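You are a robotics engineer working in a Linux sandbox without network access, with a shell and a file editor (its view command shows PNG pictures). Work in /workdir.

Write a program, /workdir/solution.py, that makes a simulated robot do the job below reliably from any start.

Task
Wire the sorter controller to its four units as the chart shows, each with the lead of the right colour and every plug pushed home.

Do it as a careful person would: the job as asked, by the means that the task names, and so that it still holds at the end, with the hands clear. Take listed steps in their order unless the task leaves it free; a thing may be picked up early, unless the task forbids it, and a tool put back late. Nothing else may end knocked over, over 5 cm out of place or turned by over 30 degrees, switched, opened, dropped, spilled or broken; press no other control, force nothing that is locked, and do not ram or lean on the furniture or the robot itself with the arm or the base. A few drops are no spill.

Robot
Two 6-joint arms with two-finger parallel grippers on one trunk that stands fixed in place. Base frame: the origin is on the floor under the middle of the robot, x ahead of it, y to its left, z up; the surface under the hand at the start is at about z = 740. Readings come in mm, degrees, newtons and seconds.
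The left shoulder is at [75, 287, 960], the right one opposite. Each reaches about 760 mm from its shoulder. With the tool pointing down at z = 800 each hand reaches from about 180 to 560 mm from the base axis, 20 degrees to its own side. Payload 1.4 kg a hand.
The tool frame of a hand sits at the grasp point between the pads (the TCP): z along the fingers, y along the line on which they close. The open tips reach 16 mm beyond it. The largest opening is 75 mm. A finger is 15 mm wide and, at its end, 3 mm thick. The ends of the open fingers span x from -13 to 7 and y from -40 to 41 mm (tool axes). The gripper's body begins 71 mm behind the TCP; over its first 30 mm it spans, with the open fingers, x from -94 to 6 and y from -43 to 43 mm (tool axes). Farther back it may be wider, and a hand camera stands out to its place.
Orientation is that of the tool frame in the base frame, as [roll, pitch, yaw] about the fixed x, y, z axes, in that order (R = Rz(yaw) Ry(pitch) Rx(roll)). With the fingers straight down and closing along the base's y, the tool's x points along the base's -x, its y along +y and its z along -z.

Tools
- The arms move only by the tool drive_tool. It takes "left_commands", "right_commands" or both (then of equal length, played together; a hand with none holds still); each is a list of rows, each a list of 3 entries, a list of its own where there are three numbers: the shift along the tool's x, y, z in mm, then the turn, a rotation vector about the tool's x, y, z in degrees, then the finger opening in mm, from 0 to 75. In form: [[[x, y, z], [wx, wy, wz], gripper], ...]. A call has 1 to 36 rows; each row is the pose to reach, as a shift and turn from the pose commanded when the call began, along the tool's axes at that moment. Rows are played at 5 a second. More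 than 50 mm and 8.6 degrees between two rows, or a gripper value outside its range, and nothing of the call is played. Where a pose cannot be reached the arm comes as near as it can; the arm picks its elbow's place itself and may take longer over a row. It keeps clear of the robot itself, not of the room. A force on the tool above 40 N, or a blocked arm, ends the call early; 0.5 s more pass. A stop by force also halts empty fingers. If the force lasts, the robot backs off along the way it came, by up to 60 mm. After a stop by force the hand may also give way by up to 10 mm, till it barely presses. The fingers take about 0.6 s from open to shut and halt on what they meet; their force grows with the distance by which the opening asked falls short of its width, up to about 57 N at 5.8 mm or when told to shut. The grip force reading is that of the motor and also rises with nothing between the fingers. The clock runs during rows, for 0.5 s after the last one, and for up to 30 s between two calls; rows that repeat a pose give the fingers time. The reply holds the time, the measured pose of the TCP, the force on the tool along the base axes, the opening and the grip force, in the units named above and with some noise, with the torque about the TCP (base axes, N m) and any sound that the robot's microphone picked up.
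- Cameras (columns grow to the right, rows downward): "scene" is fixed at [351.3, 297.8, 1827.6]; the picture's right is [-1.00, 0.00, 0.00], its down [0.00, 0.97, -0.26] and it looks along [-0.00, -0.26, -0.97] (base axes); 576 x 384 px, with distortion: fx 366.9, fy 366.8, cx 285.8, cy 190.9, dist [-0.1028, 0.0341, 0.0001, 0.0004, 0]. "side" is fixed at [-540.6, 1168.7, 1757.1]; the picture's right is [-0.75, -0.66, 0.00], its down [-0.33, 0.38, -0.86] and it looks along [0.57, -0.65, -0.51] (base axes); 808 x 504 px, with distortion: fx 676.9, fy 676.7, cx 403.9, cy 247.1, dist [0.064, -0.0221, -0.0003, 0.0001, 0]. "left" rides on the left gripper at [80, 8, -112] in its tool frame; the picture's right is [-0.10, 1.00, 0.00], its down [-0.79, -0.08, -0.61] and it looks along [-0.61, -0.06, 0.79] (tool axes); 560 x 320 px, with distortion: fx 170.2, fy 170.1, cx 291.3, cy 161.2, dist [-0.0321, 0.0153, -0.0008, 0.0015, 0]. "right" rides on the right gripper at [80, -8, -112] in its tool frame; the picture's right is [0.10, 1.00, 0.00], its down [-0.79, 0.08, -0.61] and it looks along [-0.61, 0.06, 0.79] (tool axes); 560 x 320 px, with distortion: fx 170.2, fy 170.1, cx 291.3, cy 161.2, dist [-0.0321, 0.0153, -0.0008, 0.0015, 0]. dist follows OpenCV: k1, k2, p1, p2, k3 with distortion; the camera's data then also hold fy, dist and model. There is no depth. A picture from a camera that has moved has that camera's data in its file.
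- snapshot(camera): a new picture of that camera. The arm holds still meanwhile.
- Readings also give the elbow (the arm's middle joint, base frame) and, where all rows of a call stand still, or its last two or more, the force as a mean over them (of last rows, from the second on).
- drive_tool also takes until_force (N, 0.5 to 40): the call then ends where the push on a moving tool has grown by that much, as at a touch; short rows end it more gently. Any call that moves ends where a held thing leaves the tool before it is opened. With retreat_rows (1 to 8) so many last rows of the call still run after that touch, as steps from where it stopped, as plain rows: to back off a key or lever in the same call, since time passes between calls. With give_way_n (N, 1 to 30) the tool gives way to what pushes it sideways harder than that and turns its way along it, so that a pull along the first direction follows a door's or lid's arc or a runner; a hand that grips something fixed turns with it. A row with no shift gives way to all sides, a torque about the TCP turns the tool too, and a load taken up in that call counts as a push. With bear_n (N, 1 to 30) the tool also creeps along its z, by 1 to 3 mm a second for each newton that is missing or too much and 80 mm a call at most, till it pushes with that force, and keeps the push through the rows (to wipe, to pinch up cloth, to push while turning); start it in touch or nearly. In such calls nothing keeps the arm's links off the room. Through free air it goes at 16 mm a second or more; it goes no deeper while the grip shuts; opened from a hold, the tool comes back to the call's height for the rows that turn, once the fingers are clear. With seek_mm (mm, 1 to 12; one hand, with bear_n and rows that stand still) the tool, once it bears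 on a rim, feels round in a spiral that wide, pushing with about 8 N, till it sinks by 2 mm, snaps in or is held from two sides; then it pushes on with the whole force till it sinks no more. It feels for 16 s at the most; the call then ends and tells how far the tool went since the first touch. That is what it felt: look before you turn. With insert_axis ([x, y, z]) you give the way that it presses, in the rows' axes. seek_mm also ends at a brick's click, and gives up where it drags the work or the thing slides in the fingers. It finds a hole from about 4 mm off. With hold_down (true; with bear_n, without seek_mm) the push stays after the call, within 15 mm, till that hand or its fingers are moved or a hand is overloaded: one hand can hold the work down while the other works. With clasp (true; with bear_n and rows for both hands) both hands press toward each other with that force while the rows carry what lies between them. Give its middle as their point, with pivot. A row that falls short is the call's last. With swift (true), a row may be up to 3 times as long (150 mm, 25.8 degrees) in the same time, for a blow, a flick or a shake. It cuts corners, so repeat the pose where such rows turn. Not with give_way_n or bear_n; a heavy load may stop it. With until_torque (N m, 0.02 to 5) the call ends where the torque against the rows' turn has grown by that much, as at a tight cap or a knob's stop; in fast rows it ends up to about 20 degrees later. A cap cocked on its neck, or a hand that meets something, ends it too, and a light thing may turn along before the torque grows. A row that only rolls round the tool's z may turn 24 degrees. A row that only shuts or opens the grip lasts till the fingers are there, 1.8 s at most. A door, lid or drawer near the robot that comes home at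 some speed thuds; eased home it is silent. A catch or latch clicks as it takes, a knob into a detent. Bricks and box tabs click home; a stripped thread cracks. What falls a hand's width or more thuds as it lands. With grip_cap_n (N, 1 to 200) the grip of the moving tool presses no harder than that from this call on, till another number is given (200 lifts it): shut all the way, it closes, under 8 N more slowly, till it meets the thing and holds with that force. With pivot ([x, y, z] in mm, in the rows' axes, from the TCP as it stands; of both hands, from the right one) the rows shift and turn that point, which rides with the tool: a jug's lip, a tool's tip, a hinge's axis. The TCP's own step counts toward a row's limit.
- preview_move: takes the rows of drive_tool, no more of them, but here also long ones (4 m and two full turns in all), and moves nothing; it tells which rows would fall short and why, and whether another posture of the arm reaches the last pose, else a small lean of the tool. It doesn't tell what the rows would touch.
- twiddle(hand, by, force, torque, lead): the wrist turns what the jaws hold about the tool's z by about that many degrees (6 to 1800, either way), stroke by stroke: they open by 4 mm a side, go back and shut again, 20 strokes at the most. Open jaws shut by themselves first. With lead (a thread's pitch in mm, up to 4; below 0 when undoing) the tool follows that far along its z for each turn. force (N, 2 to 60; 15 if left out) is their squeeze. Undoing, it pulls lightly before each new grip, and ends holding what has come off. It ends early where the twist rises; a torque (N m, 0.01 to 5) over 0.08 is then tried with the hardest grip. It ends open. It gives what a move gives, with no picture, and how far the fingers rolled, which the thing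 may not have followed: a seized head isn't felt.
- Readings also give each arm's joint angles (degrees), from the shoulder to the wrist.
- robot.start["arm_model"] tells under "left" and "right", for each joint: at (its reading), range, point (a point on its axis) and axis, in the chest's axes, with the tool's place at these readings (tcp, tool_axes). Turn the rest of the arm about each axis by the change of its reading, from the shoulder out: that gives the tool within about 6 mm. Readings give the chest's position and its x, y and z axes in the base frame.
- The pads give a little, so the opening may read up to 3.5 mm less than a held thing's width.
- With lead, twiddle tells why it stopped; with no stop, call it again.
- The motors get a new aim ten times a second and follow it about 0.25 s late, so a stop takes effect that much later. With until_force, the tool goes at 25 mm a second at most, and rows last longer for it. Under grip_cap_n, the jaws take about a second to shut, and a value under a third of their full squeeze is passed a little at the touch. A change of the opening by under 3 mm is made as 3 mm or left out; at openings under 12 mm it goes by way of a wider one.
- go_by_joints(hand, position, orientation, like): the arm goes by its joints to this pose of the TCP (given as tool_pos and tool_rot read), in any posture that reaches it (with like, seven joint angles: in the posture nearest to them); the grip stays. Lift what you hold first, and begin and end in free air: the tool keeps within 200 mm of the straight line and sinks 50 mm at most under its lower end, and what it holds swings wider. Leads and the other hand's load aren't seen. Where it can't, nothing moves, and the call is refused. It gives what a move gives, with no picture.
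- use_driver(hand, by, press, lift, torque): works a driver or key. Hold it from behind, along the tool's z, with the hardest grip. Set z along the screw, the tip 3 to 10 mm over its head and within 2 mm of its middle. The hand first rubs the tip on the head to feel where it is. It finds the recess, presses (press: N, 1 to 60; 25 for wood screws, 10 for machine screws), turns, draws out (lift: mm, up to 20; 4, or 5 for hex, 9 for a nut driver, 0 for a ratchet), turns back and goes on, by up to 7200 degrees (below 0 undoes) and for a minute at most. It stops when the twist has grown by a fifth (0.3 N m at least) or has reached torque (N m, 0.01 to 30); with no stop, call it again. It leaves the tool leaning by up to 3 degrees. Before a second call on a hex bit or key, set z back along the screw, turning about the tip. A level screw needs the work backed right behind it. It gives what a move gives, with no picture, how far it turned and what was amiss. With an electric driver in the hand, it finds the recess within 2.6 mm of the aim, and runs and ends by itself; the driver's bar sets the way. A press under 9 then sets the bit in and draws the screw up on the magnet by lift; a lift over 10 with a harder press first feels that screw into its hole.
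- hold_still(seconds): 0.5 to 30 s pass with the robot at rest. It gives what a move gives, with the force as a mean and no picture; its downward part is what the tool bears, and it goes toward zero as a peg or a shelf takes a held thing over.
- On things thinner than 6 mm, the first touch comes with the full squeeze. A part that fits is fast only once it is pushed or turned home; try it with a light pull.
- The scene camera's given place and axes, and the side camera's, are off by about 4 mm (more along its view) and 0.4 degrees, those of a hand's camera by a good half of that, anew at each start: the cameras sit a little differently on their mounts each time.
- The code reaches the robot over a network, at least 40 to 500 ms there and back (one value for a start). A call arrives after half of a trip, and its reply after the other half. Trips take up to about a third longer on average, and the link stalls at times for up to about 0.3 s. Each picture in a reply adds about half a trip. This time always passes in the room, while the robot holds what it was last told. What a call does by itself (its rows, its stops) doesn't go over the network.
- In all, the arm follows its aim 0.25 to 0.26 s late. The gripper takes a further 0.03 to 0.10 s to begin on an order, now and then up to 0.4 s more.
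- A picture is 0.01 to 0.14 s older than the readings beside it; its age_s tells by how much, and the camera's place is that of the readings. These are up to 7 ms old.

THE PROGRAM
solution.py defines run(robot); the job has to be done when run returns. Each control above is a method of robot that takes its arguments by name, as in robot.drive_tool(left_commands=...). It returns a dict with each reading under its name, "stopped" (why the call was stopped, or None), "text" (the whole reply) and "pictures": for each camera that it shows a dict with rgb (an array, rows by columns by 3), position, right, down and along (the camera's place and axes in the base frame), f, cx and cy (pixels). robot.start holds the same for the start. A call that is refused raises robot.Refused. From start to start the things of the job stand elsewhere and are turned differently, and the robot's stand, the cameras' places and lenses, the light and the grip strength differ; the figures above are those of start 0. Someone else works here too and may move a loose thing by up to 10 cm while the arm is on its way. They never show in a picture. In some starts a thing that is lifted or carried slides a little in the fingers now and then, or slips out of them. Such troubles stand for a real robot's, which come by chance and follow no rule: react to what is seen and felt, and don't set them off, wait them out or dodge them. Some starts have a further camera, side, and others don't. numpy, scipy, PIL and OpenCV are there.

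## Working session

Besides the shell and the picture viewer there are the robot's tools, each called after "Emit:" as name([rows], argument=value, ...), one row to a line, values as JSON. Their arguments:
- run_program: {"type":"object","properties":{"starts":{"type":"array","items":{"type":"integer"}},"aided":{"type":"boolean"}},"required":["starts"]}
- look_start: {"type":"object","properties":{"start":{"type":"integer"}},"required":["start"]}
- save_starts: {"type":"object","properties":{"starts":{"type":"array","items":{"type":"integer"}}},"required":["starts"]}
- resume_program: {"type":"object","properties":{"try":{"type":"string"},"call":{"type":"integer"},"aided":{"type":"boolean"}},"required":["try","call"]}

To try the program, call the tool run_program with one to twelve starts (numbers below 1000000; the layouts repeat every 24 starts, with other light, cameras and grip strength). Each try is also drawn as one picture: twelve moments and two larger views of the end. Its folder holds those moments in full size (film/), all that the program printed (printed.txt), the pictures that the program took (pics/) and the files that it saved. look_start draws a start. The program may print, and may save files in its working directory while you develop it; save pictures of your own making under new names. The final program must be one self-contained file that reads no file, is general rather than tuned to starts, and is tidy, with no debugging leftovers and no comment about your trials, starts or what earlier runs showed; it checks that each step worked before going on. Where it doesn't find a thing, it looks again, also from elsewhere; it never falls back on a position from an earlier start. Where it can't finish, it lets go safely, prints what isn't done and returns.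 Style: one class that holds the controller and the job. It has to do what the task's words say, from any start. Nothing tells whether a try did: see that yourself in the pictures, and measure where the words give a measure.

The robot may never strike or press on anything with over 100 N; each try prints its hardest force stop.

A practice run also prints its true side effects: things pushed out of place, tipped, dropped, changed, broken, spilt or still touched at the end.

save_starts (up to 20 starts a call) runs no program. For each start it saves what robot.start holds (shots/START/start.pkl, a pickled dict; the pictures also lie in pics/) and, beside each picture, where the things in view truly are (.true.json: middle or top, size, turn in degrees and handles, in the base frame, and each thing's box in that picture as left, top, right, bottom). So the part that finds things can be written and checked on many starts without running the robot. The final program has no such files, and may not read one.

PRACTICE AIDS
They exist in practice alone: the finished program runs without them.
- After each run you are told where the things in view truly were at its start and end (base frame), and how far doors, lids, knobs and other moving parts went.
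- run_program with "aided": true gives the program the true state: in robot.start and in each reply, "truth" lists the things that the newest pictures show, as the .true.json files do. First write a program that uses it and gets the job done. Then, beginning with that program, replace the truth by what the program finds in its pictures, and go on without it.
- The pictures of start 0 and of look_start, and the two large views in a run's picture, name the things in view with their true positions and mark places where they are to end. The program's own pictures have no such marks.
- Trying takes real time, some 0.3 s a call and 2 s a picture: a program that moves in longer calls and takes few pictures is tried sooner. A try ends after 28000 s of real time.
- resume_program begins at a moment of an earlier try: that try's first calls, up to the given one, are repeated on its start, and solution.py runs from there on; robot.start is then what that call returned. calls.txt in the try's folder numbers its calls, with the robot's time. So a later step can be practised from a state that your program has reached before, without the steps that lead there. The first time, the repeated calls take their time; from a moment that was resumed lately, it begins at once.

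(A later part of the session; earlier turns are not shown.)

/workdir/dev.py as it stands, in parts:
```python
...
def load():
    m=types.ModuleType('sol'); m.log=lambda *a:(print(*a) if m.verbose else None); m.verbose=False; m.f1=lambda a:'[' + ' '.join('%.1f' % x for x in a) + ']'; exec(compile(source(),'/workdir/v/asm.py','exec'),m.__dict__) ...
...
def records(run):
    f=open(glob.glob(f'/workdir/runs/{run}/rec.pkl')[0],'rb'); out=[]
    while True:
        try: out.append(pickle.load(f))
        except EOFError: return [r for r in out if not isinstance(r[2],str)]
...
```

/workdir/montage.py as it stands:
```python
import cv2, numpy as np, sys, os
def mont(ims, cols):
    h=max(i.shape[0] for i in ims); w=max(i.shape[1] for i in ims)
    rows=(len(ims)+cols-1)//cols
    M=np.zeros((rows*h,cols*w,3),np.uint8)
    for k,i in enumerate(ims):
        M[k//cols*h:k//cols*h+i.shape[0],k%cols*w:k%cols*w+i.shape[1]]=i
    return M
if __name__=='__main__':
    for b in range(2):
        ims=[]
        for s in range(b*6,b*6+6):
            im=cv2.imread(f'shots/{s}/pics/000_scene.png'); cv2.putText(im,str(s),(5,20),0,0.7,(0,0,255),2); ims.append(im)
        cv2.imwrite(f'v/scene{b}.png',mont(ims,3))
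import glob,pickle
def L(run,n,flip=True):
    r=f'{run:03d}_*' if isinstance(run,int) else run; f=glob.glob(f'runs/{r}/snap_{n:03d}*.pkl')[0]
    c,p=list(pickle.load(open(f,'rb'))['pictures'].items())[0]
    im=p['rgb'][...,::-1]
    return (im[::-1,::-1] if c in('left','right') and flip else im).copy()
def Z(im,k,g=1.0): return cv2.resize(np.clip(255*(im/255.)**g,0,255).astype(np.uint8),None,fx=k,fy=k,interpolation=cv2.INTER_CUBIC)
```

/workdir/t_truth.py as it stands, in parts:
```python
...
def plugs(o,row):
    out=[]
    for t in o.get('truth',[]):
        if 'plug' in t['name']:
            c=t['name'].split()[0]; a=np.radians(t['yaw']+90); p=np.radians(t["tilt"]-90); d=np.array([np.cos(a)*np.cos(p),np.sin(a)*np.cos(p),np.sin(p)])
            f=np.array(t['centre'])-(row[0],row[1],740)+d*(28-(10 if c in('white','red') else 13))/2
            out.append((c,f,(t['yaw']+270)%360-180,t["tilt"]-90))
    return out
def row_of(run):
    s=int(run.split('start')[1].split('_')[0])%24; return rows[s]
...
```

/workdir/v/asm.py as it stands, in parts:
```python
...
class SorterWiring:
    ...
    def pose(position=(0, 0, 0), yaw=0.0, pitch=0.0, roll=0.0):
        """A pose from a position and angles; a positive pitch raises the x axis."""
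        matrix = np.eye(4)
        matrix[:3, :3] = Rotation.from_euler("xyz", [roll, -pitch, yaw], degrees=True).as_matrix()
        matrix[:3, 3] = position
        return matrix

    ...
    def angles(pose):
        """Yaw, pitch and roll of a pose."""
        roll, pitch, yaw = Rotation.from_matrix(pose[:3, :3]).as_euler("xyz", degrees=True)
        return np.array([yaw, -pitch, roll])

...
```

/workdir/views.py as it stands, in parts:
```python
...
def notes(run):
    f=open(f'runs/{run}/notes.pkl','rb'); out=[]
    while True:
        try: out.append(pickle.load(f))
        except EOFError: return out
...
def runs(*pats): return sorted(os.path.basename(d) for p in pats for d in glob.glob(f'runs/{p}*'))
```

```bash
cd /workdir && cat > t_fol3.py <<'E'
import pickle,numpy as np
np.set_printoptions(precision=1,suppress=True,linewidth=220)
R=pickle.load(open('v/fol_a.pkl','rb'))+pickle.load(open('v/fol_b.pkl','rb'))
print(len(R))
def f(c): return '(y%.0f p%.0f e%s a%.2f f%.2f d%.1f)'%(c[0][0],c[0][1],c[0][2:5].round().astype(int),c[1],c[2],c[3])
E=np.array([r['first'][0] for r in R]); print('first sd',E[:,:5].std(0),np.median(np.abs(E[:,:5]),0))
for i in (0,1):
    E=np.array([r['steps'][i]['after'] for r in R if len(r['steps'])>i]); print(i,'sd',E[:,:5].std(0),np.median(np.abs(E[:,:5]),0),np.median(E[:,:5],0))
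for r in R:
    for i,s in enumerate(r['steps']):
        a=s['after']; ag=max(c[1] for c in s['plain'])
        if ag<0.72 or abs(a[0])>8 or abs(a[1])>6 or np.abs(a[2:5]).max()>4.5:
            print(r['run'][1:],r['n'],r['c'],i,'true',a[5:].round(),'first y%.0f p%.0f e%s a%.2f'%(*r['first'][0][:2],r['first'][0][2:5].round().astype(int),r['first'][1]),'row%.2f'%s['row'],*map(f,s['plain']),'seen',['%.2f'%x[1] for x in s['seen']])
            if 'tilted' in s and ag<.72: print('       T',f(max(s['tilted'],key=lambda c:c[1]+c[2])))
E
python3 t_fol3.py
```

```text
183
first sd [5.8 5.3 2.  2.  1.4] [1.  0.3 0.8 0.4 0.2]
0 sd [8.2 5.2 2.5 1.7 1.4] [0.6 0.6 1.4 0.5 0.4] [-0.3  0.3  1.2 -0.1 -0.3]
1 sd [2.8 4.1 3.1 1.5 1.3] [0.7 0.9 2.2 0.6 0.6] [-0.3  0.4  1.8  0.  -0.4]
17_start0 26 yellow 1 true [-4. -0.] first y-1 p1 e[ 1 -2  0] a0.93 row0.86 (y-1 p3 e[ 4 -1 -1] a0.83 f0.91 d2.1) (y-0 p4 e[ 5 -1 -1] a0.89 f0.88 d2.5) seen ['2.05']
17_start0 89 blue 0 true [ -1. -12.] first y-0 p11 e[ 7  1 -2] a0.91 row0.91 (y-1 p11 e[ 4  1 -3] a0.89 f0.93 d2.8) (y-1 p11 e[ 4  1 -3] a0.87 f0.93 d3.1) seen ['1.89']
17_start0 89 blue 1 true [ -1. -12.] first y-0 p11 e[ 7  1 -2] a0.91 row0.83 (y-1 p11 e[ 4  1 -3] a0.83 f0.93 d3.0) (y-2 p12 e[12  1 -2] a0.76 f0.79 d3.1) seen ['1.75']
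17_start0 135 blue 1 true [ 7. -0.] first y-0 p1 e[0 0 0] a0.97 row0.72 (y-1 p3 e[ 3  0 -1] a0.93 f0.95 d1.9) (y-1 p4 e[ 5  0 -2] a0.95 f0.92 d2.5) seen ['1.55']
17_start0 163 white 1 true [-12.  -0.] first y-2 p0 e[0 0 0] a0.77 row0.83 (y-1 p1 e[0 0 0] a0.67 f0.79 d0.1) seen []
       T (y-1 p9 e[-3 -1  1] a0.78 f0.75 d0.6)
17_start0 195 yellow 0 true [11. -0.] first y-1 p0 e[0 1 0] a0.88 row0.90 (y-0 p1 e[ 1  0 -1] a0.63 f0.85 d0.8) (y-1 p1 e[ 1  0 -1] a0.56 f0.86 d0.8) seen ['2.17']
       T (y2 p8 e[-2  1  2] a0.86 f0.75 d1.3)
17_start0 195 yellow 1 true [11. -0.] first y-1 p0 e[0 1 0] a0.88 row0.76 (y-0 p1 e[2 0 0] a0.67 f0.86 d1.5) (y0 p2 e[2 0 0] a0.63 f0.81 d1.5) seen ['1.91']
       T (y0 p-23 e[-2  1  9] a0.67 f0.83 d0.4)
17_start0 219 red 1 true [25. -0.] first y-1 p-0 e[1 0 0] a0.86 row0.80 (y0 p-0 e[5 1 0] a0.90 f0.86 d3.8) (y1 p-0 e[5 1 0] a0.90 f0.85 d4.0) seen ['2.12']
17_start1 27 yellow 0 true [-22.   1.] first y-1 p-1 e[ 4  1 -3] a0.59 row0.95 (y1 p-2 e[ 6  1 -2] a0.57 f0.61 d2.5) (y3 p-0 e[11  0 -3] a0.70 f0.43 d1.2) seen ['2.02']
       T (y6 p-33 e[ 0 -1 10] a0.69 f0.78 d1.2)
17_start1 27 yellow 1 true [-22.   1.] first y-1 p-1 e[ 4  1 -3] a0.59 row0.86 (y-0 p-1 e[12  2 -3] a0.60 f0.44 d2.9) (y0 p-1 e[12  2 -3] a0.58 f0.42 d2.3) seen ['1.89']
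       T (y2 p-12 e[2 0 3] a0.72 f0.69 d1.3)
17_start1 184 blue 1 true [ 1. -0.] first y-1 p0 e[0 0 0] a0.98 row0.72 (y1 p1 e[ 5 -2 -1] a0.89 f0.75 d2.9) (y0 p3 e[ 8 -2 -1] a0.90 f0.75 d1.4) seen ['1.46']
17_start11 53 white 1 true [-9. -0.] first y0 p-0 e[-1  1  0] a0.95 row0.77 (y0 p-1 e[0 3 1] a0.67 f0.95 d1.7) seen []
       T (y1 p-32 e[-16   0  12] a0.65 f0.74 d0.5)
17_start11 93 red 0 true [ 20. -10.] first y-1 p10 e[ 1  0 -4] a0.81 row0.73 (y0 p9 e[ 2 -1 -4] a0.78 f0.81 d0.3) (y-3 p9 e[ 0  0 -4] a0.66 f0.77 d0.8) seen ['1.68']
17_start11 93 red 1 true [ 20. -10.] first y-1 p10 e[ 1  0 -4] a0.81 row0.71 (y2 p8 e[ 2  0 -4] a0.70 f0.81 d1.3) (y-4 p9 e[ 1  1 -4] a0.56 f0.80 d0.2) seen ['1.51']
       T (y-4 p3 e[-2  1 -2] a0.69 f0.85 d0.3)
17_start11 148 red 0 true [13. -3.] first y-3 p2 e[ 0  0 -1] a0.76 row0.74 (y-3 p1 e[0 0 0] a0.67 f0.79 d0.4) (y-2 p3 e[ 2 -1 -1] a0.59 f0.74 d1.3) seen ['1.85']
       T (y-13 p-28 e[-4  3 10] a0.68 f0.72 d1.4)
17_start11 173 red 0 true [43. -0.] first y-0 p-0 e[0 0 0] a0.78 row0.81 (y-3 p0 e[-1  3  0] a0.66 f0.71 d1.7) (y-2 p-1 e[-2  3  0] a0.65 f0.71 d2.2) seen ['1.96']
       T (y2 p10 e[1 4 1] a0.64 f0.71 d2.0)
17_start11 220 blue 1 true [ 3. -0.] first y-1 p-0 e[1 0 0] a0.97 row0.71 (y-1 p1 e[ 3  1 -1] a0.84 f0.95 d1.4) (y-1 p3 e[ 5  1 -1] a0.87 f0.95 d2.0) seen ['1.99']
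17_start11 248 white 0 true [-37.  -0.] first y2 p-0 e[0 0 0] a0.74 row0.81 (y2 p0 e[0 0 0] a0.63 f0.73 d0.4) seen []
       T (y4 p-9 e[-4  0  4] a0.72 f0.65 d1.9)
17_start14 22 yellow 1 true [ 5. -0.] first y-1 p0 e[1 0 0] a0.98 row0.86 (y0 p3 e[ 5  0 -2] a0.91 f0.98 d2.0) (y1 p4 e[ 5  0 -2] a0.86 f0.98 d2.0) seen ['2.18']
17_start14 50 white 1 true [-6. -0.] first y-2 p-0 e[-1  0  0] a0.91 row0.80 (y-0 p-2 e[0 1 1] a0.71 f0.88 d1.0) seen []
       T (y0 p-22 e[-2  1  9] a0.63 f0.89 d0.6)
17_start14 179 white 0 true [-49.  -0.] first y-4 p0 e[-1  1  0] a0.69 row0.62 (y-2 p-1 e[ 1 -1  1] a0.31 f0.70 d2.1) seen []
       T (y-1 p9 e[ 1 -4  2] a0.67 f0.74 d1.5)
17_start14 179 white 1 true [-49.  -0.] first y-4 p0 e[-1  1  0] a0.69 row0.45 (y-6 p-1 e[2 2 1] a0.30 f0.68 d1.6) seen []
       T (y-3 p9 e[ 1 -4  2] a0.52 f0.77 d2.0)
17_start14 187 white 0 true [-49.  -0.] first y-1 p0 e[0 0 0] a0.78 row0.74 (y2 p0 e[1 0 0] a0.67 f0.78 d0.9) seen []
       T (y3 p-9 e[-2  0  3] a0.71 f0.78 d0.9)
17_start14 187 white 1 true [-49.  -0.] first y-1 p0 e[0 0 0] a0.78 row0.70 (y3 p0 e[1 0 0] a0.58 f0.79 d1.0) seen []
       T (y4 p-8 e[-2  0  3] a0.65 f0.78 d1.1)
17_start15 14 yellow 0 true [-23.   8.] first y3 p-8 e[ 3  0 -2] a0.84 row0.97 (y4 p-8 e[ 3 -1 -2] a0.67 f0.84 d1.3) (y4 p-8 e[ 3 -1 -2] a0.63 f0.80 d1.3) seen ['2.05']
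       T (y1 p-37 e[2 0 8] a0.84 f0.90 d1.2)
17_start15 14 yellow 1 true [-23.   8.] first y3 p-8 e[ 3  0 -2] a0.84 row0.93 (y0 p-7 e[ 5  0 -3] a0.67 f0.83 d2.4) (y-0 p-7 e[ 6  0 -3] a0.71 f0.80 d3.0) seen ['2.11']
       T (y1 p-37 e[2 0 8] a0.83 f0.92 d1.1)
17_start15 35 white 1 true [ 6. -0.] first y-1 p-0 e[-1  0  1] a0.88 row0.78 (y-0 p-0 e[-1  0  0] a0.68 f0.84 d0.6) seen []
       T (y-3 p10 e[-3 -1  2] a0.66 f0.69 d2.0)
17_start15 55 blue 1 true [-10.  -0.] first y2 p-0 e[0 0 0] a0.89 row0.75 (y-0 p2 e[ 4  1 -1] a0.91 f0.89 d2.0) (y-1 p2 e[ 5  2 -1] a0.93 f0.94 d2.5) seen ['1.91']
17_start15 105 white 1 true [ 6. -0.] first y0 p0 e[ 0 -1  0] a0.75 row0.76 (y-1 p-2 e[-1  0  2] a0.70 f0.66 d0.7) seen []
       T (y-2 p-11 e[-2  0  5] a0.79 f0.71 d0.8)
17_start15 128 yellow 0 true [17. -3.] first y-2 p3 e[ 1  0 -1] a0.70 row0.84 (y-1 p4 e[ 3 -1 -1] a0.77 f0.73 d1.6) (y0 p5 e[ 5 -1 -1] a0.88 f0.71 d2.5) seen ['2.04']
17_start15 178 yellow 1 true [16. -0.] first y-1 p0 e[0 0 0] a0.76 row0.73 (y-2 p1 e[-1 -1 -1] a0.54 f0.70 d2.2) (y1 p-1 e[-12  -1   1] a0.44 f0.35 d1.5) seen ['1.56']
       T (y-0 p-31 e[-2 -1 12] a0.51 f0.72 d2.2)
17_start15 231 white 0 true [-26.  -0.] first y0 p0 e[-2  0  0] a0.52 row0.81 (y-1 p0 e[-1  0  0] a0.60 f0.53 d0.6) seen []
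       T (y-2 p-10 e[-5  0  4] a0.52 f0.51 d2.3)
17_start15 231 white 1 true [-26.  -0.] first y0 p0 e[-2  0  0] a0.52 row0.74 (y-2 p0 e[-1  0  0] a0.58 f0.52 d0.6) seen []
       T (y25 p-32 e[-15  -7  13] a0.50 f0.57 d2.1)
17_start17 30 white 1 true [-6. -0.] first y0 p0 e[1 1 0] a0.85 row0.87 (y-2 p-2 e[1 0 0] a0.60 f0.85 d1.5) seen []
       T (y-3 p-32 e[-2  0 12] a0.74 f0.95 d2.3)
17_start17 114 blue 1 true [19. -0.] first y-1 p-0 e[ 1 -1  0] a0.82 row0.79 (y1 p0 e[ 3 -1  0] a0.82 f0.83 d1.6) (y1 p2 e[ 7 -1 -1] a0.90 f0.86 d3.7) seen ['1.92']
17_start17 143 yellow 0 true [-5. -0.] first y-0 p0 e[0 0 0] a0.85 row0.80 (y-0 p0 e[1 0 0] a0.59 f0.86 d0.4) (y-0 p0 e[0 0 0] a0.66 f0.88 d0.4) seen ['1.98']
       T (y2 p-23 e[-1  1  8] a0.80 f0.67 d0.9)
17_start17 143 yellow 1 true [-5. -0.] first y-0 p0 e[0 0 0] a0.85 row0.76 (y-1 p1 e[ 1  2 -1] a0.57 f0.85 d1.1) (y2 p1 e[-1  2  0] a0.48 f0.80 d2.1) seen ['1.95']
       T (y-4 p-31 e[-3  2 11] a0.62 f0.83 d1.8)
17_start17 172 white 0 true [11. -0.] first y-1 p-1 e[-1  1  0] a0.86 row0.75 (y-0 p-0 e[0 1 0] a0.65 f0.83 d0.1) seen []
       T (y-0 p-9 e[-5  1  3] a0.63 f0.72 d0.3)
17_start17 218 white 1 true [ 8. -0.] first y0 p-0 e[-2  0  0] a0.90 row0.66 (y-2 p-1 e[0 0 1] a0.65 f0.66 d1.7) seen []
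       T (y2 p9 e[-7 -1  1] a0.47 f0.87 d3.5)
17_start18 13 white 0 true [17. -0.] first y4 p-0 e[-1  0  0] a0.88 row0.86 (y6 p-0 e[-2 -1  0] a0.59 f0.86 d0.6) seen []
       T (y3 p-9 e[-5 -1  4] a0.66 f0.80 d0.7)
17_start18 126 yellow 1 true [-9. -0.] first y-1 p-0 e[1 0 0] a0.80 row0.73 (y-1 p-1 e[2 1 0] a0.70 f0.85 d2.1) (y-3 p0 e[3 1 0] a0.53 f0.84 d1.7) seen ['1.78']
       T (y-7 p9 e[-3  2  1] a0.62 f0.79 d1.5)
17_start18 167 yellow 1 true [ 7. -0.] first y-1 p1 e[1 0 0] a0.97 row0.63 (y-0 p1 e[1 0 0] a0.70 f0.98 d0.3) (y-1 p3 e[ 3  0 -1] a0.59 f1.00 d0.7) seen ['2.11']
       T (y-2 p-22 e[0 0 9] a0.80 f0.89 d0.4)
17_start18 227 yellow 0 true [ 2. -0.] first y-1 p0 e[0 1 0] a0.83 row0.73 (y-1 p0 e[0 1 0] a0.68 f0.86 d0.2) (y-2 p0 e[-1  1  0] a0.71 f0.86 d0.5) seen ['2.06']
       T (y-0 p-9 e[-2  1  3] a0.65 f0.90 d0.1)
17_start18 355 yellow 0 true [49. -5.] first y-1 p5 e[ 2 -1 -2] a0.80 row0.71 (y-2 p5 e[ 5  0 -2] a0.77 f0.77 d3.5) (y-1 p5 e[ 6 -1 -2] a0.90 f0.76 d3.8) seen ['2.04']
17_start18 355 yellow 1 true [49. -5.] first y-1 p5 e[ 2 -1 -2] a0.80 row0.76 (y-2 p5 e[ 5  1 -2] a0.81 f0.74 d3.5) (y-1 p6 e[ 2  1 -3] a0.76 f0.78 d1.7) seen ['1.91']
17_start18 396 white 1 true [19. -0.] first y0 p-1 e[-1  0  0] a0.85 row0.74 (y2 p-1 e[ 1 -1  1] a0.58 f0.86 d0.6) seen []
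       T (y1 p-9 e[-6 -2  4] a0.76 f0.79 d2.4)
17_start18 440 yellow 0 true [45. -7.] first y3 p7 e[ 3 -2 -3] a0.81 row0.73 (y-1 p5 e[ 6  0 -1] a0.93 f0.86 d3.0) (y-2 p4 e[ 6  0 -1] a0.95 f0.86 d3.3) seen ['2.08']
17_start18 440 yellow 1 true [45. -7.] first y3 p7 e[ 3 -2 -3] a0.81 row0.73 (y-2 p4 e[ 6  0 -2] a0.82 f0.87 d3.3) (y-1 p8 e[ 5  0 -3] a0.75 f0.82 d2.3) seen ['1.96']
17_start18 489 red 0 true [-15.  -6.] first y0 p6 e[ 5  1 -2] a0.86 row0.79 (y-0 p4 e[ 6  0 -2] a0.85 f0.90 d1.6) (y-0 p5 e[ 6  0 -2] a0.85 f0.88 d1.8) seen ['2.12']
17_start18 489 red 1 true [-15.  -6.] first y0 p6 e[ 5  1 -2] a0.86 row0.76 (y0 p3 e[ 5  0 -1] a0.98 f0.90 d1.6) (y0 p4 e[ 6  0 -2] a0.86 f0.90 d2.0) seen ['1.98']
17_start3 13 white 0 true [23. 24.] first y-4 p-24 e[-1  0 -3] a0.58 row0.96 (y-4 p-24 e[ 1 -1 -3] a0.71 f0.78 d1.1) (y-8 p-24 e[ 1  1 -3] a0.44 f0.78 d1.8) seen ['1.82']
       T (y-3 p-4 e[ 1  0 -2] a0.97 f0.99 d1.0)
17_start3 13 white 1 true [23. 24.] first y-4 p-24 e[-1  0 -3] a0.58 row0.96 (y-6 p-25 e[ 2 -1 -3] a0.90 f0.78 d1.9) (y-7 p-24 e[-4  0 -1] a0.69 f0.78 d2.5) seen ['1.87']
17_start3 114 white 0 true [-28.  -2.] first y-6 p2 e[ 1  0 -2] a0.54 row0.66 (y-4 p2 e[ 1  0 -3] a0.50 f0.55 d1.9) seen []
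       T (y-9 p22 e[3 0 0] a0.40 f0.75 d0.3)
17_start3 114 white 1 true [-28.  -2.] first y-6 p2 e[ 1  0 -2] a0.54 row0.74 (y-3 p2 e[ 1  0 -3] a0.47 f0.51 d1.9) seen []
       T (y4 p-28 e[0 0 8] a0.65 f0.71 d1.0)
17_start3 196 yellow 1 true [21. -0.] first y-0 p0 e[1 0 0] a0.85 row0.88 (y1 p0 e[5 0 0] a0.88 f0.87 d4.0) (y1 p0 e[5 0 0] a0.88 f0.86 d3.7) seen ['2.05']
17_start5 120 white 0 true [ 3. -1.] first y0 p1 e[ 2 -1 -1] a0.79 row0.89 (y2 p1 e[ 2  0 -1] a0.44 f0.79 d0.9) seen []
       T (y-3 p-30 e[-1  0 10] a0.57 f0.89 d1.7)
17_start5 120 white 1 true [ 3. -1.] first y0 p1 e[ 2 -1 -1] a0.79 row0.77 (y-1 p2 e[ 4 -1 -2] a0.68 f0.79 d0.9) seen []
       T (y-2 p-28 e[-1 -1  9] a0.64 f0.84 d2.3)
17_start5 233 red 1 true [53. -0.] first y-1 p0 e[0 0 0] a0.83 row0.82 (y-0 p-0 e[6 3 0] a0.95 f0.66 d3.7) (y-0 p-1 e[5 3 0] a0.94 f0.63 d3.4) seen ['2.03']
16_start12 37 white 0 true [-7. -0.] first y1 p0 e[1 0 0] a0.81 row0.93 (y0 p0 e[3 1 0] a0.71 f0.83 d1.9) seen []
       T (y-1 p-30 e[-2  0 11] a0.80 f0.95 d2.0)
16_start12 37 white 1 true [-7. -0.] first y1 p0 e[1 0 0] a0.81 row0.77 (y1 p1 e[4 0 0] a0.71 f0.83 d2.2) seen []
       T (y3 p-28 e[ 0 -1  8] a0.59 f0.90 d1.3)
16_start12 86 yellow 0 true [-2. -2.] first y2 p2 e[ 3  0 -2] a0.65 row0.85 (y0 p2 e[ 5 -2 -2] a0.73 f0.79 d2.5) (y1 p2 e[10 -2 -2] a0.79 f0.69 d2.3) seen ['2.04']
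16_start12 86 yellow 1 true [-2. -2.] first y2 p2 e[ 3  0 -2] a0.65 row0.80 (y-2 p3 e[ 9 -1 -3] a0.73 f0.66 d3.2) (y1 p2 e[ 7 -2 -2] a0.55 f0.86 d3.1) seen ['1.84']
16_start12 157 red 0 true [59. -0.] first y-2 p-0 e[ 0 -1  0] a0.89 row0.59 (y-3 p-0 e[0 0 0] a0.33 f0.89 d0.2) (y-2 p0 e[10  4  0] a0.97 f0.57 d4.3) seen ['1.99']
16_start12 157 red 1 true [59. -0.] first y-2 p-0 e[ 0 -1  0] a0.89 row0.52 (y-1 p0 e[11  4  0] a0.91 f0.49 d3.7) (y-1 p0 e[11  4  0] a0.90 f0.44 d3.8) seen ['2.00']
16_start12 178 yellow 0 true [17.  4.] first y-1 p-4 e[1 0 0] a0.87 row0.86 (y-1 p-2 e[ 4  0 -1] a0.94 f0.88 d2.0) (y-1 p-1 e[ 5 -1 -2] a0.99 f0.89 d2.8) seen ['2.33']
16_start12 178 yellow 1 true [17.  4.] first y-1 p-4 e[1 0 0] a0.87 row0.85 (y-1 p-1 e[ 7 -1 -1] a0.92 f0.61 d0.4) (y-1 p-5 e[ 7 -1  0] a0.92 f0.65 d1.4) seen ['2.29']
16_start12 202 blue 1 true [-11.  -0.] first y2 p-0 e[0 0 0] a0.95 row0.74 (y0 p-0 e[4 1 0] a0.93 f0.93 d3.1) (y0 p0 e[ 7  1 -1] a0.95 f0.76 d2.8) seen ['2.18']
16_start12 228 red 1 true [-7. -7.] first y-2 p7 e[ 5  1 -2] a0.85 row0.67 (y-1 p5 e[ 5  1 -2] a0.85 f0.95 d1.5) (y-1 p7 e[ 1  1 -2] a0.83 f1.00 d2.0) seen ['1.71']
16_start20 39 white 1 true [-10.  -0.] first y-1 p0 e[-2  0  0] a0.69 row0.66 (y1 p1 e[ 0 -1  0] a0.65 f0.72 d1.2) seen []
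       T (y-3 p9 e[-2 -2  2] a0.57 f0.70 d2.3)
16_start20 86 yellow 1 true [-1. -0.] first y-0 p1 e[0 0 0] a0.85 row0.83 (y-2 p2 e[ 0  1 -1] a0.55 f0.85 d1.6) (y0 p0 e[-11   3   0] a0.52 f0.40 d2.5) seen ['1.69']
       T (y-1 p-31 e[-2  1 11] a0.52 f0.95 d1.1)
16_start20 114 white 1 true [-47.  -0.] first y6 p0 e[-1 -1  0] a0.68 row0.81 (y-0 p-0 e[0 0 0] a0.62 f0.69 d0.7) seen []
       T (y-7 p10 e[-1  0  1] a0.50 f0.60 d1.3)
16_start3 13 white 0 true [23. 24.] first y-4 p-24 e[ 0  0 -3] a0.54 row0.93 (y-3 p-24 e[ 3  0 -4] a0.61 f0.50 d2.5) seen []
       T (y-6 p-4 e[ 2  1 -2] a0.68 f0.97 d1.8)
16_start3 13 white 1 true [23. 24.] first y-4 p-24 e[ 0  0 -3] a0.54 row0.82 (y-4 p-24 e[-2  0 -2] a0.53 f0.62 d1.5) seen []
       T (y-3 p-5 e[ 2  0 -2] a0.73 f0.97 d1.5)
16_start3 145 yellow 0 true [39. -0.] first y-1 p0 e[1 0 0] a0.69 row0.90 (y-2 p1 e[1 0 0] a0.66 f0.69 d0.5) (y-2 p1 e[1 0 0] a0.63 f0.70 d0.5) seen ['1.94']
       T (y4 p10 e[0 0 1] a0.56 f0.66 d0.5)
16_start3 212 white 0 true [-82. -12.] first y-20 p12 e[ 4  8 -4] a0.76 row0.35 (y-22 p12 e[ 4  9 -4] a0.41 f0.72 d0.4) seen []
       T (y-0 p1 e[ 0  1 -1] a0.35 f0.78 d1.4)
16_start3 212 white 1 true [-82. -11.] first y-20 p12 e[ 4  8 -4] a0.76 row0.37 (y-18 p11 e[ 2  8 -4] a0.33 f0.78 d0.7) seen []
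       T (y-2 p-1 e[-1 -1  0] a0.53 f0.79 d2.2)
16_start3 322 red 0 true [-15.  -8.] first y-3 p8 e[ 0  2 -3] a0.62 row0.69 (y0 p8 e[ 2  0 -3] a0.76 f0.65 d1.3) (y1 p8 e[ 9  0 -2] a0.75 f0.65 d3.2) seen ['2.01']
16_start3 322 red 1 true [-15.  -8.] first y-3 p8 e[ 0  2 -3] a0.62 row0.66 (y-0 p8 e[ 3  0 -2] a0.80 f0.64 d2.1) seen []
16_start5 21 white 0 true [-2. -1.] first y-1 p2 e[1 1 0] a0.81 row0.98 (y0 p1 e[3 1 0] a0.65 f0.81 d2.0) seen []
       T (y2 p-30 e[-2  0 11] a0.67 f0.95 d1.9)
16_start5 81 red 1 true [18. -0.] first y-1 p-0 e[0 1 0] a0.78 row0.77 (y4 p1 e[-2 -2 -1] a0.74 f0.77 d2.2) (y1 p-1 e[-9 -1  0] a0.74 f0.43 d2.3) seen ['1.72']
16_start5 104 yellow 0 true [-11.  -0.] first y0 p0 e[-1 -1  0] a0.98 row0.73 (y-2 p-0 e[-2  0  0] a0.59 f0.94 d1.0) (y0 p-1 e[-2  0  0] a0.52 f0.99 d1.8) seen ['1.88']
       T (y-2 p-7 e[-4  0  3] a0.58 f0.92 d1.3)
16_start5 104 yellow 1 true [-11.  -0.] first y0 p0 e[-1 -1  0] a0.98 row0.72 (y1 p1 e[ 1 -1 -1] a0.67 f0.95 d1.5) (y1 p1 e[1 0 0] a0.66 f0.98 d1.5) seen ['1.86']
       T (y0 p9 e[-6 -1  1] a0.52 f0.88 d1.3)
16_start5 144 white 0 true [-40.  -0.] first y-5 p0 e[ 1  0 -2] a0.55 row0.77 (y-4 p-0 e[ 2 -1 -2] a0.39 f0.55 d2.7) seen []
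       T (y-0 p9 e[ 2  0 -1] a0.43 f0.61 d0.1)
16_start5 144 white 1 true [-40.  -0.] first y-5 p0 e[ 1  0 -2] a0.55 row0.79 (y-4 p-0 e[ 2 -1 -2] a0.31 f0.53 d3.0) seen []
       T (y0 p-10 e[0 0 2] a0.62 f0.60 d1.3)
16_start7 38 white 1 true [-10.  -0.] first y-0 p0 e[0 0 0] a0.80 row0.75 (y-4 p1 e[0 0 0] a0.54 f0.75 d2.2) seen []
       T (y6 p-31 e[-1 -2 11] a0.40 f0.85 d0.6)
16_start7 153 white 0 true [-51.  -1.] first y-1 p1 e[ 2  3 -5] a0.70 row0.78 (y-1 p1 e[ 3  1 -5] a0.28 f0.71 d2.6) (y-1 p1 e[10 -3 -5] a0.67 f0.33 d0.9) seen ['2.01']
       T (y3 p-9 e[ 0 -1 -1] a0.49 f0.74 d2.1)
16_start7 153 white 1 true [-51.  -1.] first y-1 p1 e[ 2  3 -5] a0.70 row0.75 (y-1 p0 e[10 -1 -4] a0.55 f0.58 d4.4) seen []
       T (y-7 p11 e[ 4  0 -4] a0.78 f0.70 d2.5)
16_start7 216 red 0 true [94. -0.] first y0 p-0 e[ 1 -2  0] a0.89 row0.72 (y-2 p-0 e[ 3 -1  0] a0.71 f0.89 d2.5) seen []
       T (y-5 p-10 e[ 0 -1  4] a0.59 f0.78 d2.2)
16_start7 216 red 1 true [94. -0.] first y0 p-0 e[ 1 -2  0] a0.89 row0.75 (y-2 p-0 e[ 4 -1  0] a0.46 f0.88 d3.1) seen []
       T (y-5 p-10 e[ 1 -1  4] a0.71 f0.78 d3.2)
16_start7 256 white 1 true [ 2. -0.] first y-1 p0 e[0 1 0] a0.91 row0.82 (y-1 p-0 e[2 1 0] a0.57 f0.89 d2.1) seen []
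       T (y1 p-30 e[-2  0 11] a0.73 f0.92 d1.4)
16_start7 305 red 1 true [109.  -0.] first y3 p1 e[ 0 -1  0] a0.84 row0.56 (y-1 p0 e[ 3 -1  0] a0.61 f0.78 d2.8) (y-0 p0 e[ 3 -1  0] a0.59 f0.77 d2.9) seen ['1.50']
       T (y14 p19 e[3 0 1] a0.51 f0.81 d0.4)
16_start9 157 white 0 true [31. -6.] first y7 p6 e[ 3 -2 -5] a0.69 row0.84 (y4 p6 e[ 4 -1 -5] a0.47 f0.69 d2.8) seen []
       T (y2 p-4 e[ 3  0 -1] a0.46 f0.76 d2.5)
16_start9 157 white 1 true [31. -6.] first y7 p6 e[ 3 -2 -5] a0.69 row0.74 (y10 p6 e[ 5 -3 -5] a0.49 f0.62 d2.3) seen []
       T (y-2 p-12 e[-3  0  1] a0.78 f0.65 d1.5)
16_start9 214 yellow 0 true [69. -3.] first y2 p3 e[ 1 -1 -1] a0.89 row0.78 (y-0 p3 e[ 1  0 -1] a0.55 f0.89 d0.9) (y-0 p4 e[ 7  1 -1] a0.68 f0.53 d1.1) seen ['1.76']
       T (y12 p13 e[ 2 -2  0] a0.55 f0.90 d0.3)
16_start9 214 yellow 1 true [70. -0.] first y2 p3 e[ 1 -1 -1] a0.89 row0.77 (y-4 p1 e[ 6  4 -1] a0.50 f0.51 d3.1) (y-0 p-0 e[0 3 0] a0.70 f0.84 d3.3) seen ['1.84']
       T (y-8 p-11 e[-1  3  4] a0.52 f0.82 d0.6)
16_start9 415 yellow 0 true [38. -4.] first y-0 p4 e[ 2  0 -1] a0.81 row0.82 (y-1 p5 e[ 5 -1 -1] a0.63 f0.81 d2.6) (y-1 p5 e[ 5 -1 -1] a0.63 f0.78 d2.8) seen ['1.93']
       T (y-1 p-5 e[ 0 -1  2] a0.65 f0.80 d1.3)
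17_start7 37 red 0 true [11. -0.] first y-4 p-0 e[0 0 0] a0.91 row0.80 (y-3 p-0 e[0 1 0] a0.65 f0.91 d0.7) (y-2 p1 e[ 1  1 -1] a0.60 f0.86 d1.1) seen ['1.86']
       T (y-4 p-8 e[-3  1  3] a0.60 f0.71 d1.1)
17_start7 37 red 1 true [11. -0.] first y-4 p-0 e[0 0 0] a0.91 row0.75 (y-4 p-0 e[1 1 0] a0.55 f0.91 d0.9) (y-3 p-0 e[1 1 0] a0.52 f0.91 d0.9) seen ['1.78']
       T (y-2 p-8 e[-3  2  3] a0.56 f0.85 d0.6)
17_start7 53 white 0 true [-10.  -0.] first y0 p-0 e[-1  0  0] a0.93 row0.92 (y-0 p-0 e[-1  1  1] a0.61 f0.91 d1.0) (y2 p0 e[1 0 0] a0.57 f0.91 d1.2) seen ['1.64']
       T (y-0 p9 e[-4  1  2] a0.71 f0.82 d1.9)
17_start7 53 white 1 true [-10.  -0.] first y0 p-0 e[-1  0  0] a0.93 row0.78 (y-2 p-1 e[0 1 1] a0.56 f0.91 d0.8) seen []
       T (y-0 p-9 e[-5  1  4] a0.67 f0.73 d1.3)
17_start7 168 white 0 true [-37.  -0.] first y-8 p0 e[0 2 0] a0.69 row0.73 (y-6 p-0 e[0 0 0] a0.53 f0.69 d2.7) seen []
       T (y5 p-10 e[-2  0  4] a0.57 f0.67 d1.1)
17_start7 168 white 1 true [-37.  -0.] first y-8 p0 e[0 2 0] a0.69 row0.67 (y-7 p-0 e[2 0 1] a0.63 f0.67 d3.3) seen []
       T (y-11 p10 e[1 0 1] a0.58 f0.70 d1.4)
17_start7 194 red 0 true [59. -0.] first y3 p0 e[-1  0  0] a0.81 row0.79 (y3 p-1 e[ 1 -2  0] a0.60 f0.78 d2.3) (y-2 p-0 e[ 1 -1  0] a0.63 f0.72 d2.5) seen ['1.78']
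       T (y1 p-10 e[-1 -1  4] a0.63 f0.76 d2.6)
17_start7 194 red 1 true [59. -0.] first y3 p0 e[-1  0  0] a0.81 row0.81 (y6 p-1 e[0 2 0] a0.55 f0.77 d3.1) (y-1 p-1 e[0 4 1] a0.60 f0.76 d2.4) seen ['1.71']
       T (y3 p10 e[0 2 1] a0.44 f0.85 d0.3)
17_start8 53 white 1 true [-1. -0.] first y0 p0 e[0 0 0] a0.87 row0.88 (y1 p1 e[0 0 0] a0.63 f0.83 d0.6) seen []
       T (y-2 p-11 e[-1  1  5] a0.83 f0.84 d0.8)
17_start8 100 yellow 1 true [-2. -0.] first y1 p0 e[ 1 -1  0] a0.86 row0.79 (y0 p3 e[ 6 -1 -1] a0.92 f0.86 d3.1) (y0 p3 e[ 5  0 -1] a0.91 f0.86 d2.5) seen ['2.04']
17_start8 131 yellow 0 true [ 4. -0.] first y-0 p0 e[1 1 0] a0.95 row0.82 (y0 p0 e[ 3 -2  0] a0.58 f0.93 d3.2) (y-0 p1 e[ 4 -3  0] a0.48 f0.86 d4.3) seen ['1.72']
       T (y1 p9 e[ 0 -1  1] a0.73 f0.85 d2.3)
17_start8 158 red 0 true [ 57. -22.] first y28 p22 e[  9 -10  -6] a0.81 row0.86 (y22 p23 e[ 7 -8 -7] a0.54 f0.81 d1.3) seen []
       T (y2 p-5 e[-1 -2  0] a0.85 f0.85 d1.5)
17_start8 168 white 0 true [-27.  -0.] first y0 p0 e[1 0 0] a0.86 row1.00 (y-1 p0 e[1 0 0] a0.53 f0.86 d0.5) seen []
       T (y2 p-9 e[-1 -1  4] a0.54 f0.80 d0.6)
17_start8 168 white 1 true [-27.  -0.] first y0 p0 e[1 0 0] a0.86 row0.93 (y-1 p1 e[1 0 0] a0.66 f0.86 d0.3) seen []
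       T (y4 p-9 e[ 0 -1  3] a0.48 f0.80 d0.7)
17_start8 218 red 0 true [ 57. -23.] first y37 p23 e[ 9 -9 -6] a0.66 row0.87 (y37 p23 e[ 9 -9 -6] a0.37 f0.68 d2.4) (y-16 p23 e[ 7  5 -7] a0.65 f0.40 d3.0) seen ['1.47']
       T (y3 p-4 e[ 0 -2  1] a0.84 f0.87 d0.7)
17_start8 218 red 1 true [ 57. -23.] first y37 p23 e[ 9 -9 -6] a0.66 row0.82 (y-11 p23 e[ 6  2 -7] a0.46 f0.53 d1.6) seen []
       T (y-1 p1 e[ 1 -1  0] a0.82 f0.81 d1.0)
17_start8 226 red 0 true [ 57. -23.] first y26 p23 e[  9 -10  -6] a0.81 row0.80 (y24 p23 e[ 6 -9 -8] a0.52 f0.80 d2.3) (y64 p24 e[ 8 -6 -7] a0.38 f0.37 d2.1) seen ['1.53']
       T (y2 p-4 e[-2 -2  1] a0.83 f0.80 d0.9)
17_start8 244 red 0 true [ 53. -24.] first y29 p24 e[  9 -10  -6] a0.77 row0.83 (y22 p23 e[ 9 -7 -5] a0.46 f0.77 d1.6) (y71 p24 e[12 -5 -5] a0.43 f0.34 d2.5) seen ['1.66']
       T (y1 p-4 e[-1 -1  1] a0.75 f0.88 d0.6)
17_start8 250 red 0 true [ 53. -24.] first y32 p24 e[  9 -10  -6] a0.81 row0.77 (y24 p25 e[ 8 -7 -7] a0.49 f0.76 d1.2) seen []
       T (y-1 p-0 e[2 1 0] a0.71 f0.91 d2.5)
17_start8 256 red 0 true [ 53. -24.] first y23 p23 e[ 8 -9 -6] a0.81 row0.73 (y17 p24 e[ 6 -7 -8] a0.55 f0.80 d1.5) (y70 p23 e[13 -6 -4] a0.48 f0.49 d3.1) seen ['1.65']
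       T (y2 p1 e[ 2 -1  0] a0.83 f0.80 d1.7)
17_start8 256 red 1 true [ 54. -22.] first y23 p23 e[ 8 -9 -6] a0.81 row0.80 (y20 p22 e[ 6 -8 -7] a0.51 f0.85 d1.6) seen []
       T (y1 p-1 e[-3 -2  0] a0.84 f0.81 d1.2)
17_start9 62 yellow 0 true [-1. -0.] first y1 p1 e[2 0 0] a0.77 row0.97 (y1 p1 e[ 2 -1  0] a0.86 f0.77 d0.8) (y1 p0 e[ 6 -1  0] a0.87 f0.67 d2.7) seen ['2.10']
17_start9 62 yellow 1 true [-1. -0.] first y1 p1 e[2 0 0] a0.77 row0.94 (y1 p2 e[ 6  0 -1] a0.90 f0.64 d3.4) (y0 p2 e[ 3  0 -1] a0.89 f0.77 d0.7) seen ['2.05']
17_start9 91 blue 1 true [-13.  -2.] first y1 p2 e[1 0 0] a0.77 row0.77 (y-1 p3 e[ 4  1 -1] a0.91 f0.85 d1.6) (y-1 p4 e[ 5  1 -2] a0.92 f0.75 d1.9) seen ['1.99']
17_start9 115 red 1 true [10. -0.] first y-2 p0 e[1 1 0] a0.91 row0.74 (y1 p2 e[ 2  0 -1] a0.71 f0.93 d0.7) (y1 p1 e[ 2  0 -1] a0.66 f0.94 d0.7) seen ['2.01']
       T (y-1 p-8 e[-1  0  3] a0.78 f0.90 d0.7)
17_start9 143 white 1 true [11. -3.] first y-1 p3 e[2 0 0] a0.87 row0.71 (y1 p0 e[1 0 0] a0.66 f0.81 d0.5) seen []
       T (y-1 p-15 e[-3  0  6] a0.73 f0.81 d2.2)
17_start9 219 white 1 true [-24.  -0.] first y0 p0 e[0 0 0] a0.75 row0.85 (y1 p-1 e[ 1 -1  0] a0.65 f0.77 d1.3) seen []
       T (y10 p-30 e[-1 -3 10] a0.73 f0.72 d0.4)
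```

```bash
cd /workdir && cat > t_gx.py <<'E'
"""error of the estimated held plug before the socket, against the error of the pick's estimate"""
from views import *
import sys
R=pickle.load(open('v/fol_a.pkl','rb'))+pickle.load(open('v/fol_b.pkl','rb'))
rows=[]
for run in runs('017_'):
    N=notes(run); rec=records(run); row=row_of(run); G=[(n,v) for n,t,v in N if t=='grip']
    for r in [r for r in R if r['run']==run and len(r['steps'])==2]:
        k=r['steps'][1]['k']; gs=[(n,v) for n,v in G if k<n<k+12]
        if len(gs)<2: continue
        n,P=gs[1]; T=min((S.pose(p,a,t) for c,p,a,t in plugs(rec[n][2],row) if c==r['c']),key=lambda T:np.linalg.norm(T[:3,3]-P[:3,3]))
        if T[2,3]<20: continue
        e=(np.linalg.inv(T)@P)[:3,3]
        rows.append((r['first'][0][2],r['steps'][0]['after'][2],r['steps'][1]['after'][2],*e,(S.angles(P)-S.angles(T))[1]))
A=np.array(rows); print(A[np.argsort(A[:,2])]); print(np.corrcoef(A[:,:4].T)); print(A.mean(0),A.std(0))
E
python3 t_gx.py
```

```text
[[ -0.19  -0.17 -14.42 -11.32   0.92   2.78  -2.09]
 [ -2.48  -3.36  -4.12  -2.39   0.47   0.56   1.02]
 [  0.37  -1.62  -2.49  -0.52   1.27   0.7    0.39]
 [ -0.48  -0.52  -1.85  -0.92   0.7    0.9    1.18]
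 [ -1.81  -1.81  -1.81  -1.24  -0.01   1.19  -1.19]
 [ -0.77  -2.67  -1.65  -1.54   1.51   0.99   0.03]
 [ -2.18  -1.43  -1.43   0.07  -1.68  -2.92  -8.39]
 [ -1.1   -1.1   -1.1   -5.63  -0.16  -3.21 -12.76]
 [  0.24   0.81  -1.     0.1   -0.17  -0.35  -0.31]
 [ -0.69  -0.69  -0.69  -1.75   0.5    1.09  -7.19]
 [  0.27   0.21  -0.62  -0.83  -0.84   0.81  -0.6 ]
 [  0.28   0.34  -0.6   -0.5   -0.62   0.24  -1.41]
 [ -0.48   0.28  -0.52  -0.37   1.19   0.03  -2.75]
 [ -0.48  -0.48  -0.48  -1.17   0.44   1.42  -1.42]
 [ -0.62  -0.09  -0.3   -0.45  -0.21   0.37  -0.99]
 [ -0.14  -0.14  -0.14  -7.22  -0.07   2.79  -1.51]
 [  0.02  -0.1   -0.1    1.29  -0.33  -0.48  -1.64]
 [ -0.61  -0.78  -0.09   2.06   1.19  -1.67  -1.83]
 [ -0.42  -0.08  -0.08   0.02  -0.33   0.57  -0.53]
 [ -0.04  -0.04  -0.04  -0.18   1.18   0.16   0.09]
 [  0.52   0.75   0.03  -0.86  -0.12  -0.52  -3.82]
 [  0.06   0.06   0.06  -1.01   0.88   1.05   0.11]
 [ -0.35  -0.68   0.24   0.55   0.54  -0.49  -1.63]
 [  0.65   1.48   0.27   2.49  -0.15  -0.91  -1.33]
 [ -0.13  -0.13   0.29   1.08   1.33  -1.01  -1.76]
 [ -0.58   0.31   0.31   1.6   -1.55   1.27   0.86]
 [ -0.21  -0.76   0.36   0.69   0.32  -0.17  -2.17]
 [  0.98   1.31   0.38   0.13   1.18   0.84  -0.5 ]
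 [  0.23   0.82   0.5   -1.31   0.37   0.22  -2.37]
 [  0.55   0.55   0.55  -0.73   0.73   0.29  -1.16]
 [  0.44   0.65   0.65   0.16  -0.03   0.84   0.69]
 [ -0.06  -0.19   0.67   1.53   1.57   0.25   0.35]
 [  0.49   0.85   0.72   0.02  -0.73   0.18  -0.91]
 [ -0.02  -0.02   0.78   0.67   0.92  -0.44  -0.39]
 [ -0.05   0.57   1.05   3.55  -0.56  -0.35  -2.03]
 [  1.36   1.36   1.36   1.62  -1.    -0.04  -0.49]
 [  0.32   0.81   1.42   1.52   0.01  -0.31  -1.45]
 [  1.46   1.34   1.43   0.2    0.45   0.67   0.54]
 [ -1.5    0.83   1.48   0.49   0.48   0.96   0.87]
 [  0.56   1.51   1.51  -0.08  -0.14  -0.5   -0.59]
 [  0.76   1.21   1.57  -0.19   0.02   0.08  -1.77]
 [ -0.61   0.2    1.59   3.36   0.24  -0.86  -1.26]
 [ -1.21   0.45   1.6    0.48  -0.76   0.2    0.04]
 [ -0.18   0.84   1.62   6.63  -2.33  -1.9   -3.39]
 [ -0.9    0.32   1.7    1.81   0.31  -0.54  -2.77]
 [  2.04   1.77   1.77   1.32  -0.98  -0.23   0.18]
 [  0.35   0.84   1.79   1.14   0.13   0.08  -1.08]
 [  0.5    1.2    1.79   2.88   1.1   -0.32   0.4 ]
 [  0.25   1.54   1.8    2.53  -1.09   0.64   0.76]
 [  0.44   1.21   1.83   4.02   2.41  -0.97   0.23]
 [  0.62   1.17   1.89   1.29   0.54   0.23  -1.03]
 [  1.11   1.11   1.94   1.69   0.62   0.15   0.21]
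 [  0.69   0.99   2.07  -4.48  -0.94  -0.26  -1.66]
 [  0.9    1.88   2.3    1.3   -0.03  -0.77  -0.12]
 [  0.95   0.95   2.31   2.8    0.5    0.02   0.54]
 [  0.42   0.42   2.33   2.31   1.24  -1.19  -2.14]
 [  1.7    2.01   2.5    2.52   1.08  -0.51  -1.77]
 [  0.33  -0.05   2.52   2.62   0.25  -0.66  -1.44]
 [  0.45   1.29   2.65   1.19   1.66  -0.8   -1.12]
 [  0.27   1.54   2.87   3.65  -0.78  -1.14  -1.61]
 [  1.74   1.78   2.94   2.69   0.37  -0.95  -0.9 ]
 [  0.95   2.17   2.97   4.04   0.64  -0.62  -0.74]
 [ -0.64   0.17   2.98   1.76   0.34   0.6    0.47]
 [  0.73   1.69   3.09   2.81   1.08  -0.41  -0.13]
 [  0.48   1.14   3.09   2.86  -0.53   0.06  -0.5 ]
 [  1.14   1.94   3.11   3.92   1.33  -1.21  -1.86]
 [  0.93   1.56   3.16   2.54   0.19  -0.57  -1.12]
 [  0.18   2.13   3.17   2.15   0.07   3.81   6.37]
 [ -0.06   1.14   3.19   3.64  -0.76  -1.07   0.03]
 [  0.55   1.54   3.39   3.33   0.2   -0.02   1.09]
 [  0.7    0.67   3.49   4.27   1.19  -0.74  -1.95]
 [  0.94   2.13   3.6    3.35   0.2   -0.63   0.38]
 [  2.29   2.29   3.65   3.79  -1.34   0.45   1.03]
 [  1.1    2.93   3.81   3.22   0.24  -0.5   -0.22]
 [  6.98   4.43   4.11   2.4    1.07   0.02   0.47]
 [ -0.28   2.76   4.18   1.78  -0.63  -1.17  -3.18]
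 [  1.01   2.07   4.2    3.74  -0.22   0.17  -0.68]
 [  0.67   2.22   4.2    3.35  -2.23   0.13   0.77]
 [  1.74   2.52   4.23   3.85   0.33   1.07   3.18]
 [  0.91   2.27   4.24   4.38  -0.45  -1.13   1.1 ]
 [  0.08   1.72   4.36   4.99  -1.52  -1.04   1.86]
 [  1.48   4.93   4.42   4.83   1.03  -0.91   1.1 ]
 [  0.79   1.4    4.57   3.3   -0.22  -0.99  -0.23]
 [  0.72   1.9    4.67   5.33  -0.19  -2.39  -1.1 ]
 [  0.33   1.25   4.88   3.58  -1.24   1.64   0.69]
 [  1.06   1.94   4.91   5.56   0.42  -1.39  -1.48]
 [  5.19   5.52   4.96   4.82   0.73  -0.96  -0.53]
 [  0.7    2.88   5.16   4.89  -0.37  -0.09   3.15]
 [  1.35   2.93   5.32   4.29  -0.32  -1.3   -1.25]
 [  0.76   2.72   5.45   3.85   1.15  -1.77   2.01]
 [  0.4    3.7    5.46   6.33   0.99  -1.85   0.33]
 [  1.67   5.89   5.5    6.7   -0.28   0.45   3.06]
 [ -0.08   4.15   5.68   6.34  -0.57  -0.46  -0.29]
 [  1.63   6.2    5.89   5.61  -0.32  -0.96   2.15]
 [  1.09   3.25   5.92   6.08  -0.99  -0.53   1.18]
 [  3.24   5.72   6.03   6.75   0.2   -0.26   2.35]
 [  0.82   0.86   6.53   6.76  -0.57  -1.54  -1.36]
 [  0.09   1.21   7.56  -0.58  -0.75   0.53  -2.34]
 [  3.72  11.02  11.02   8.78   0.07  -2.59   0.96]]
[[1.   0.74 0.51 0.43]
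 [0.74 1.   0.73 0.66]
 [0.51 0.73 1.   0.82]
 [0.43 0.66 0.82 1.  ]]
[ 0.5   1.29  2.02  1.83  0.11 -0.2  -0.65] [1.25 1.92 2.94 3.   0.87 1.1  2.23]
```

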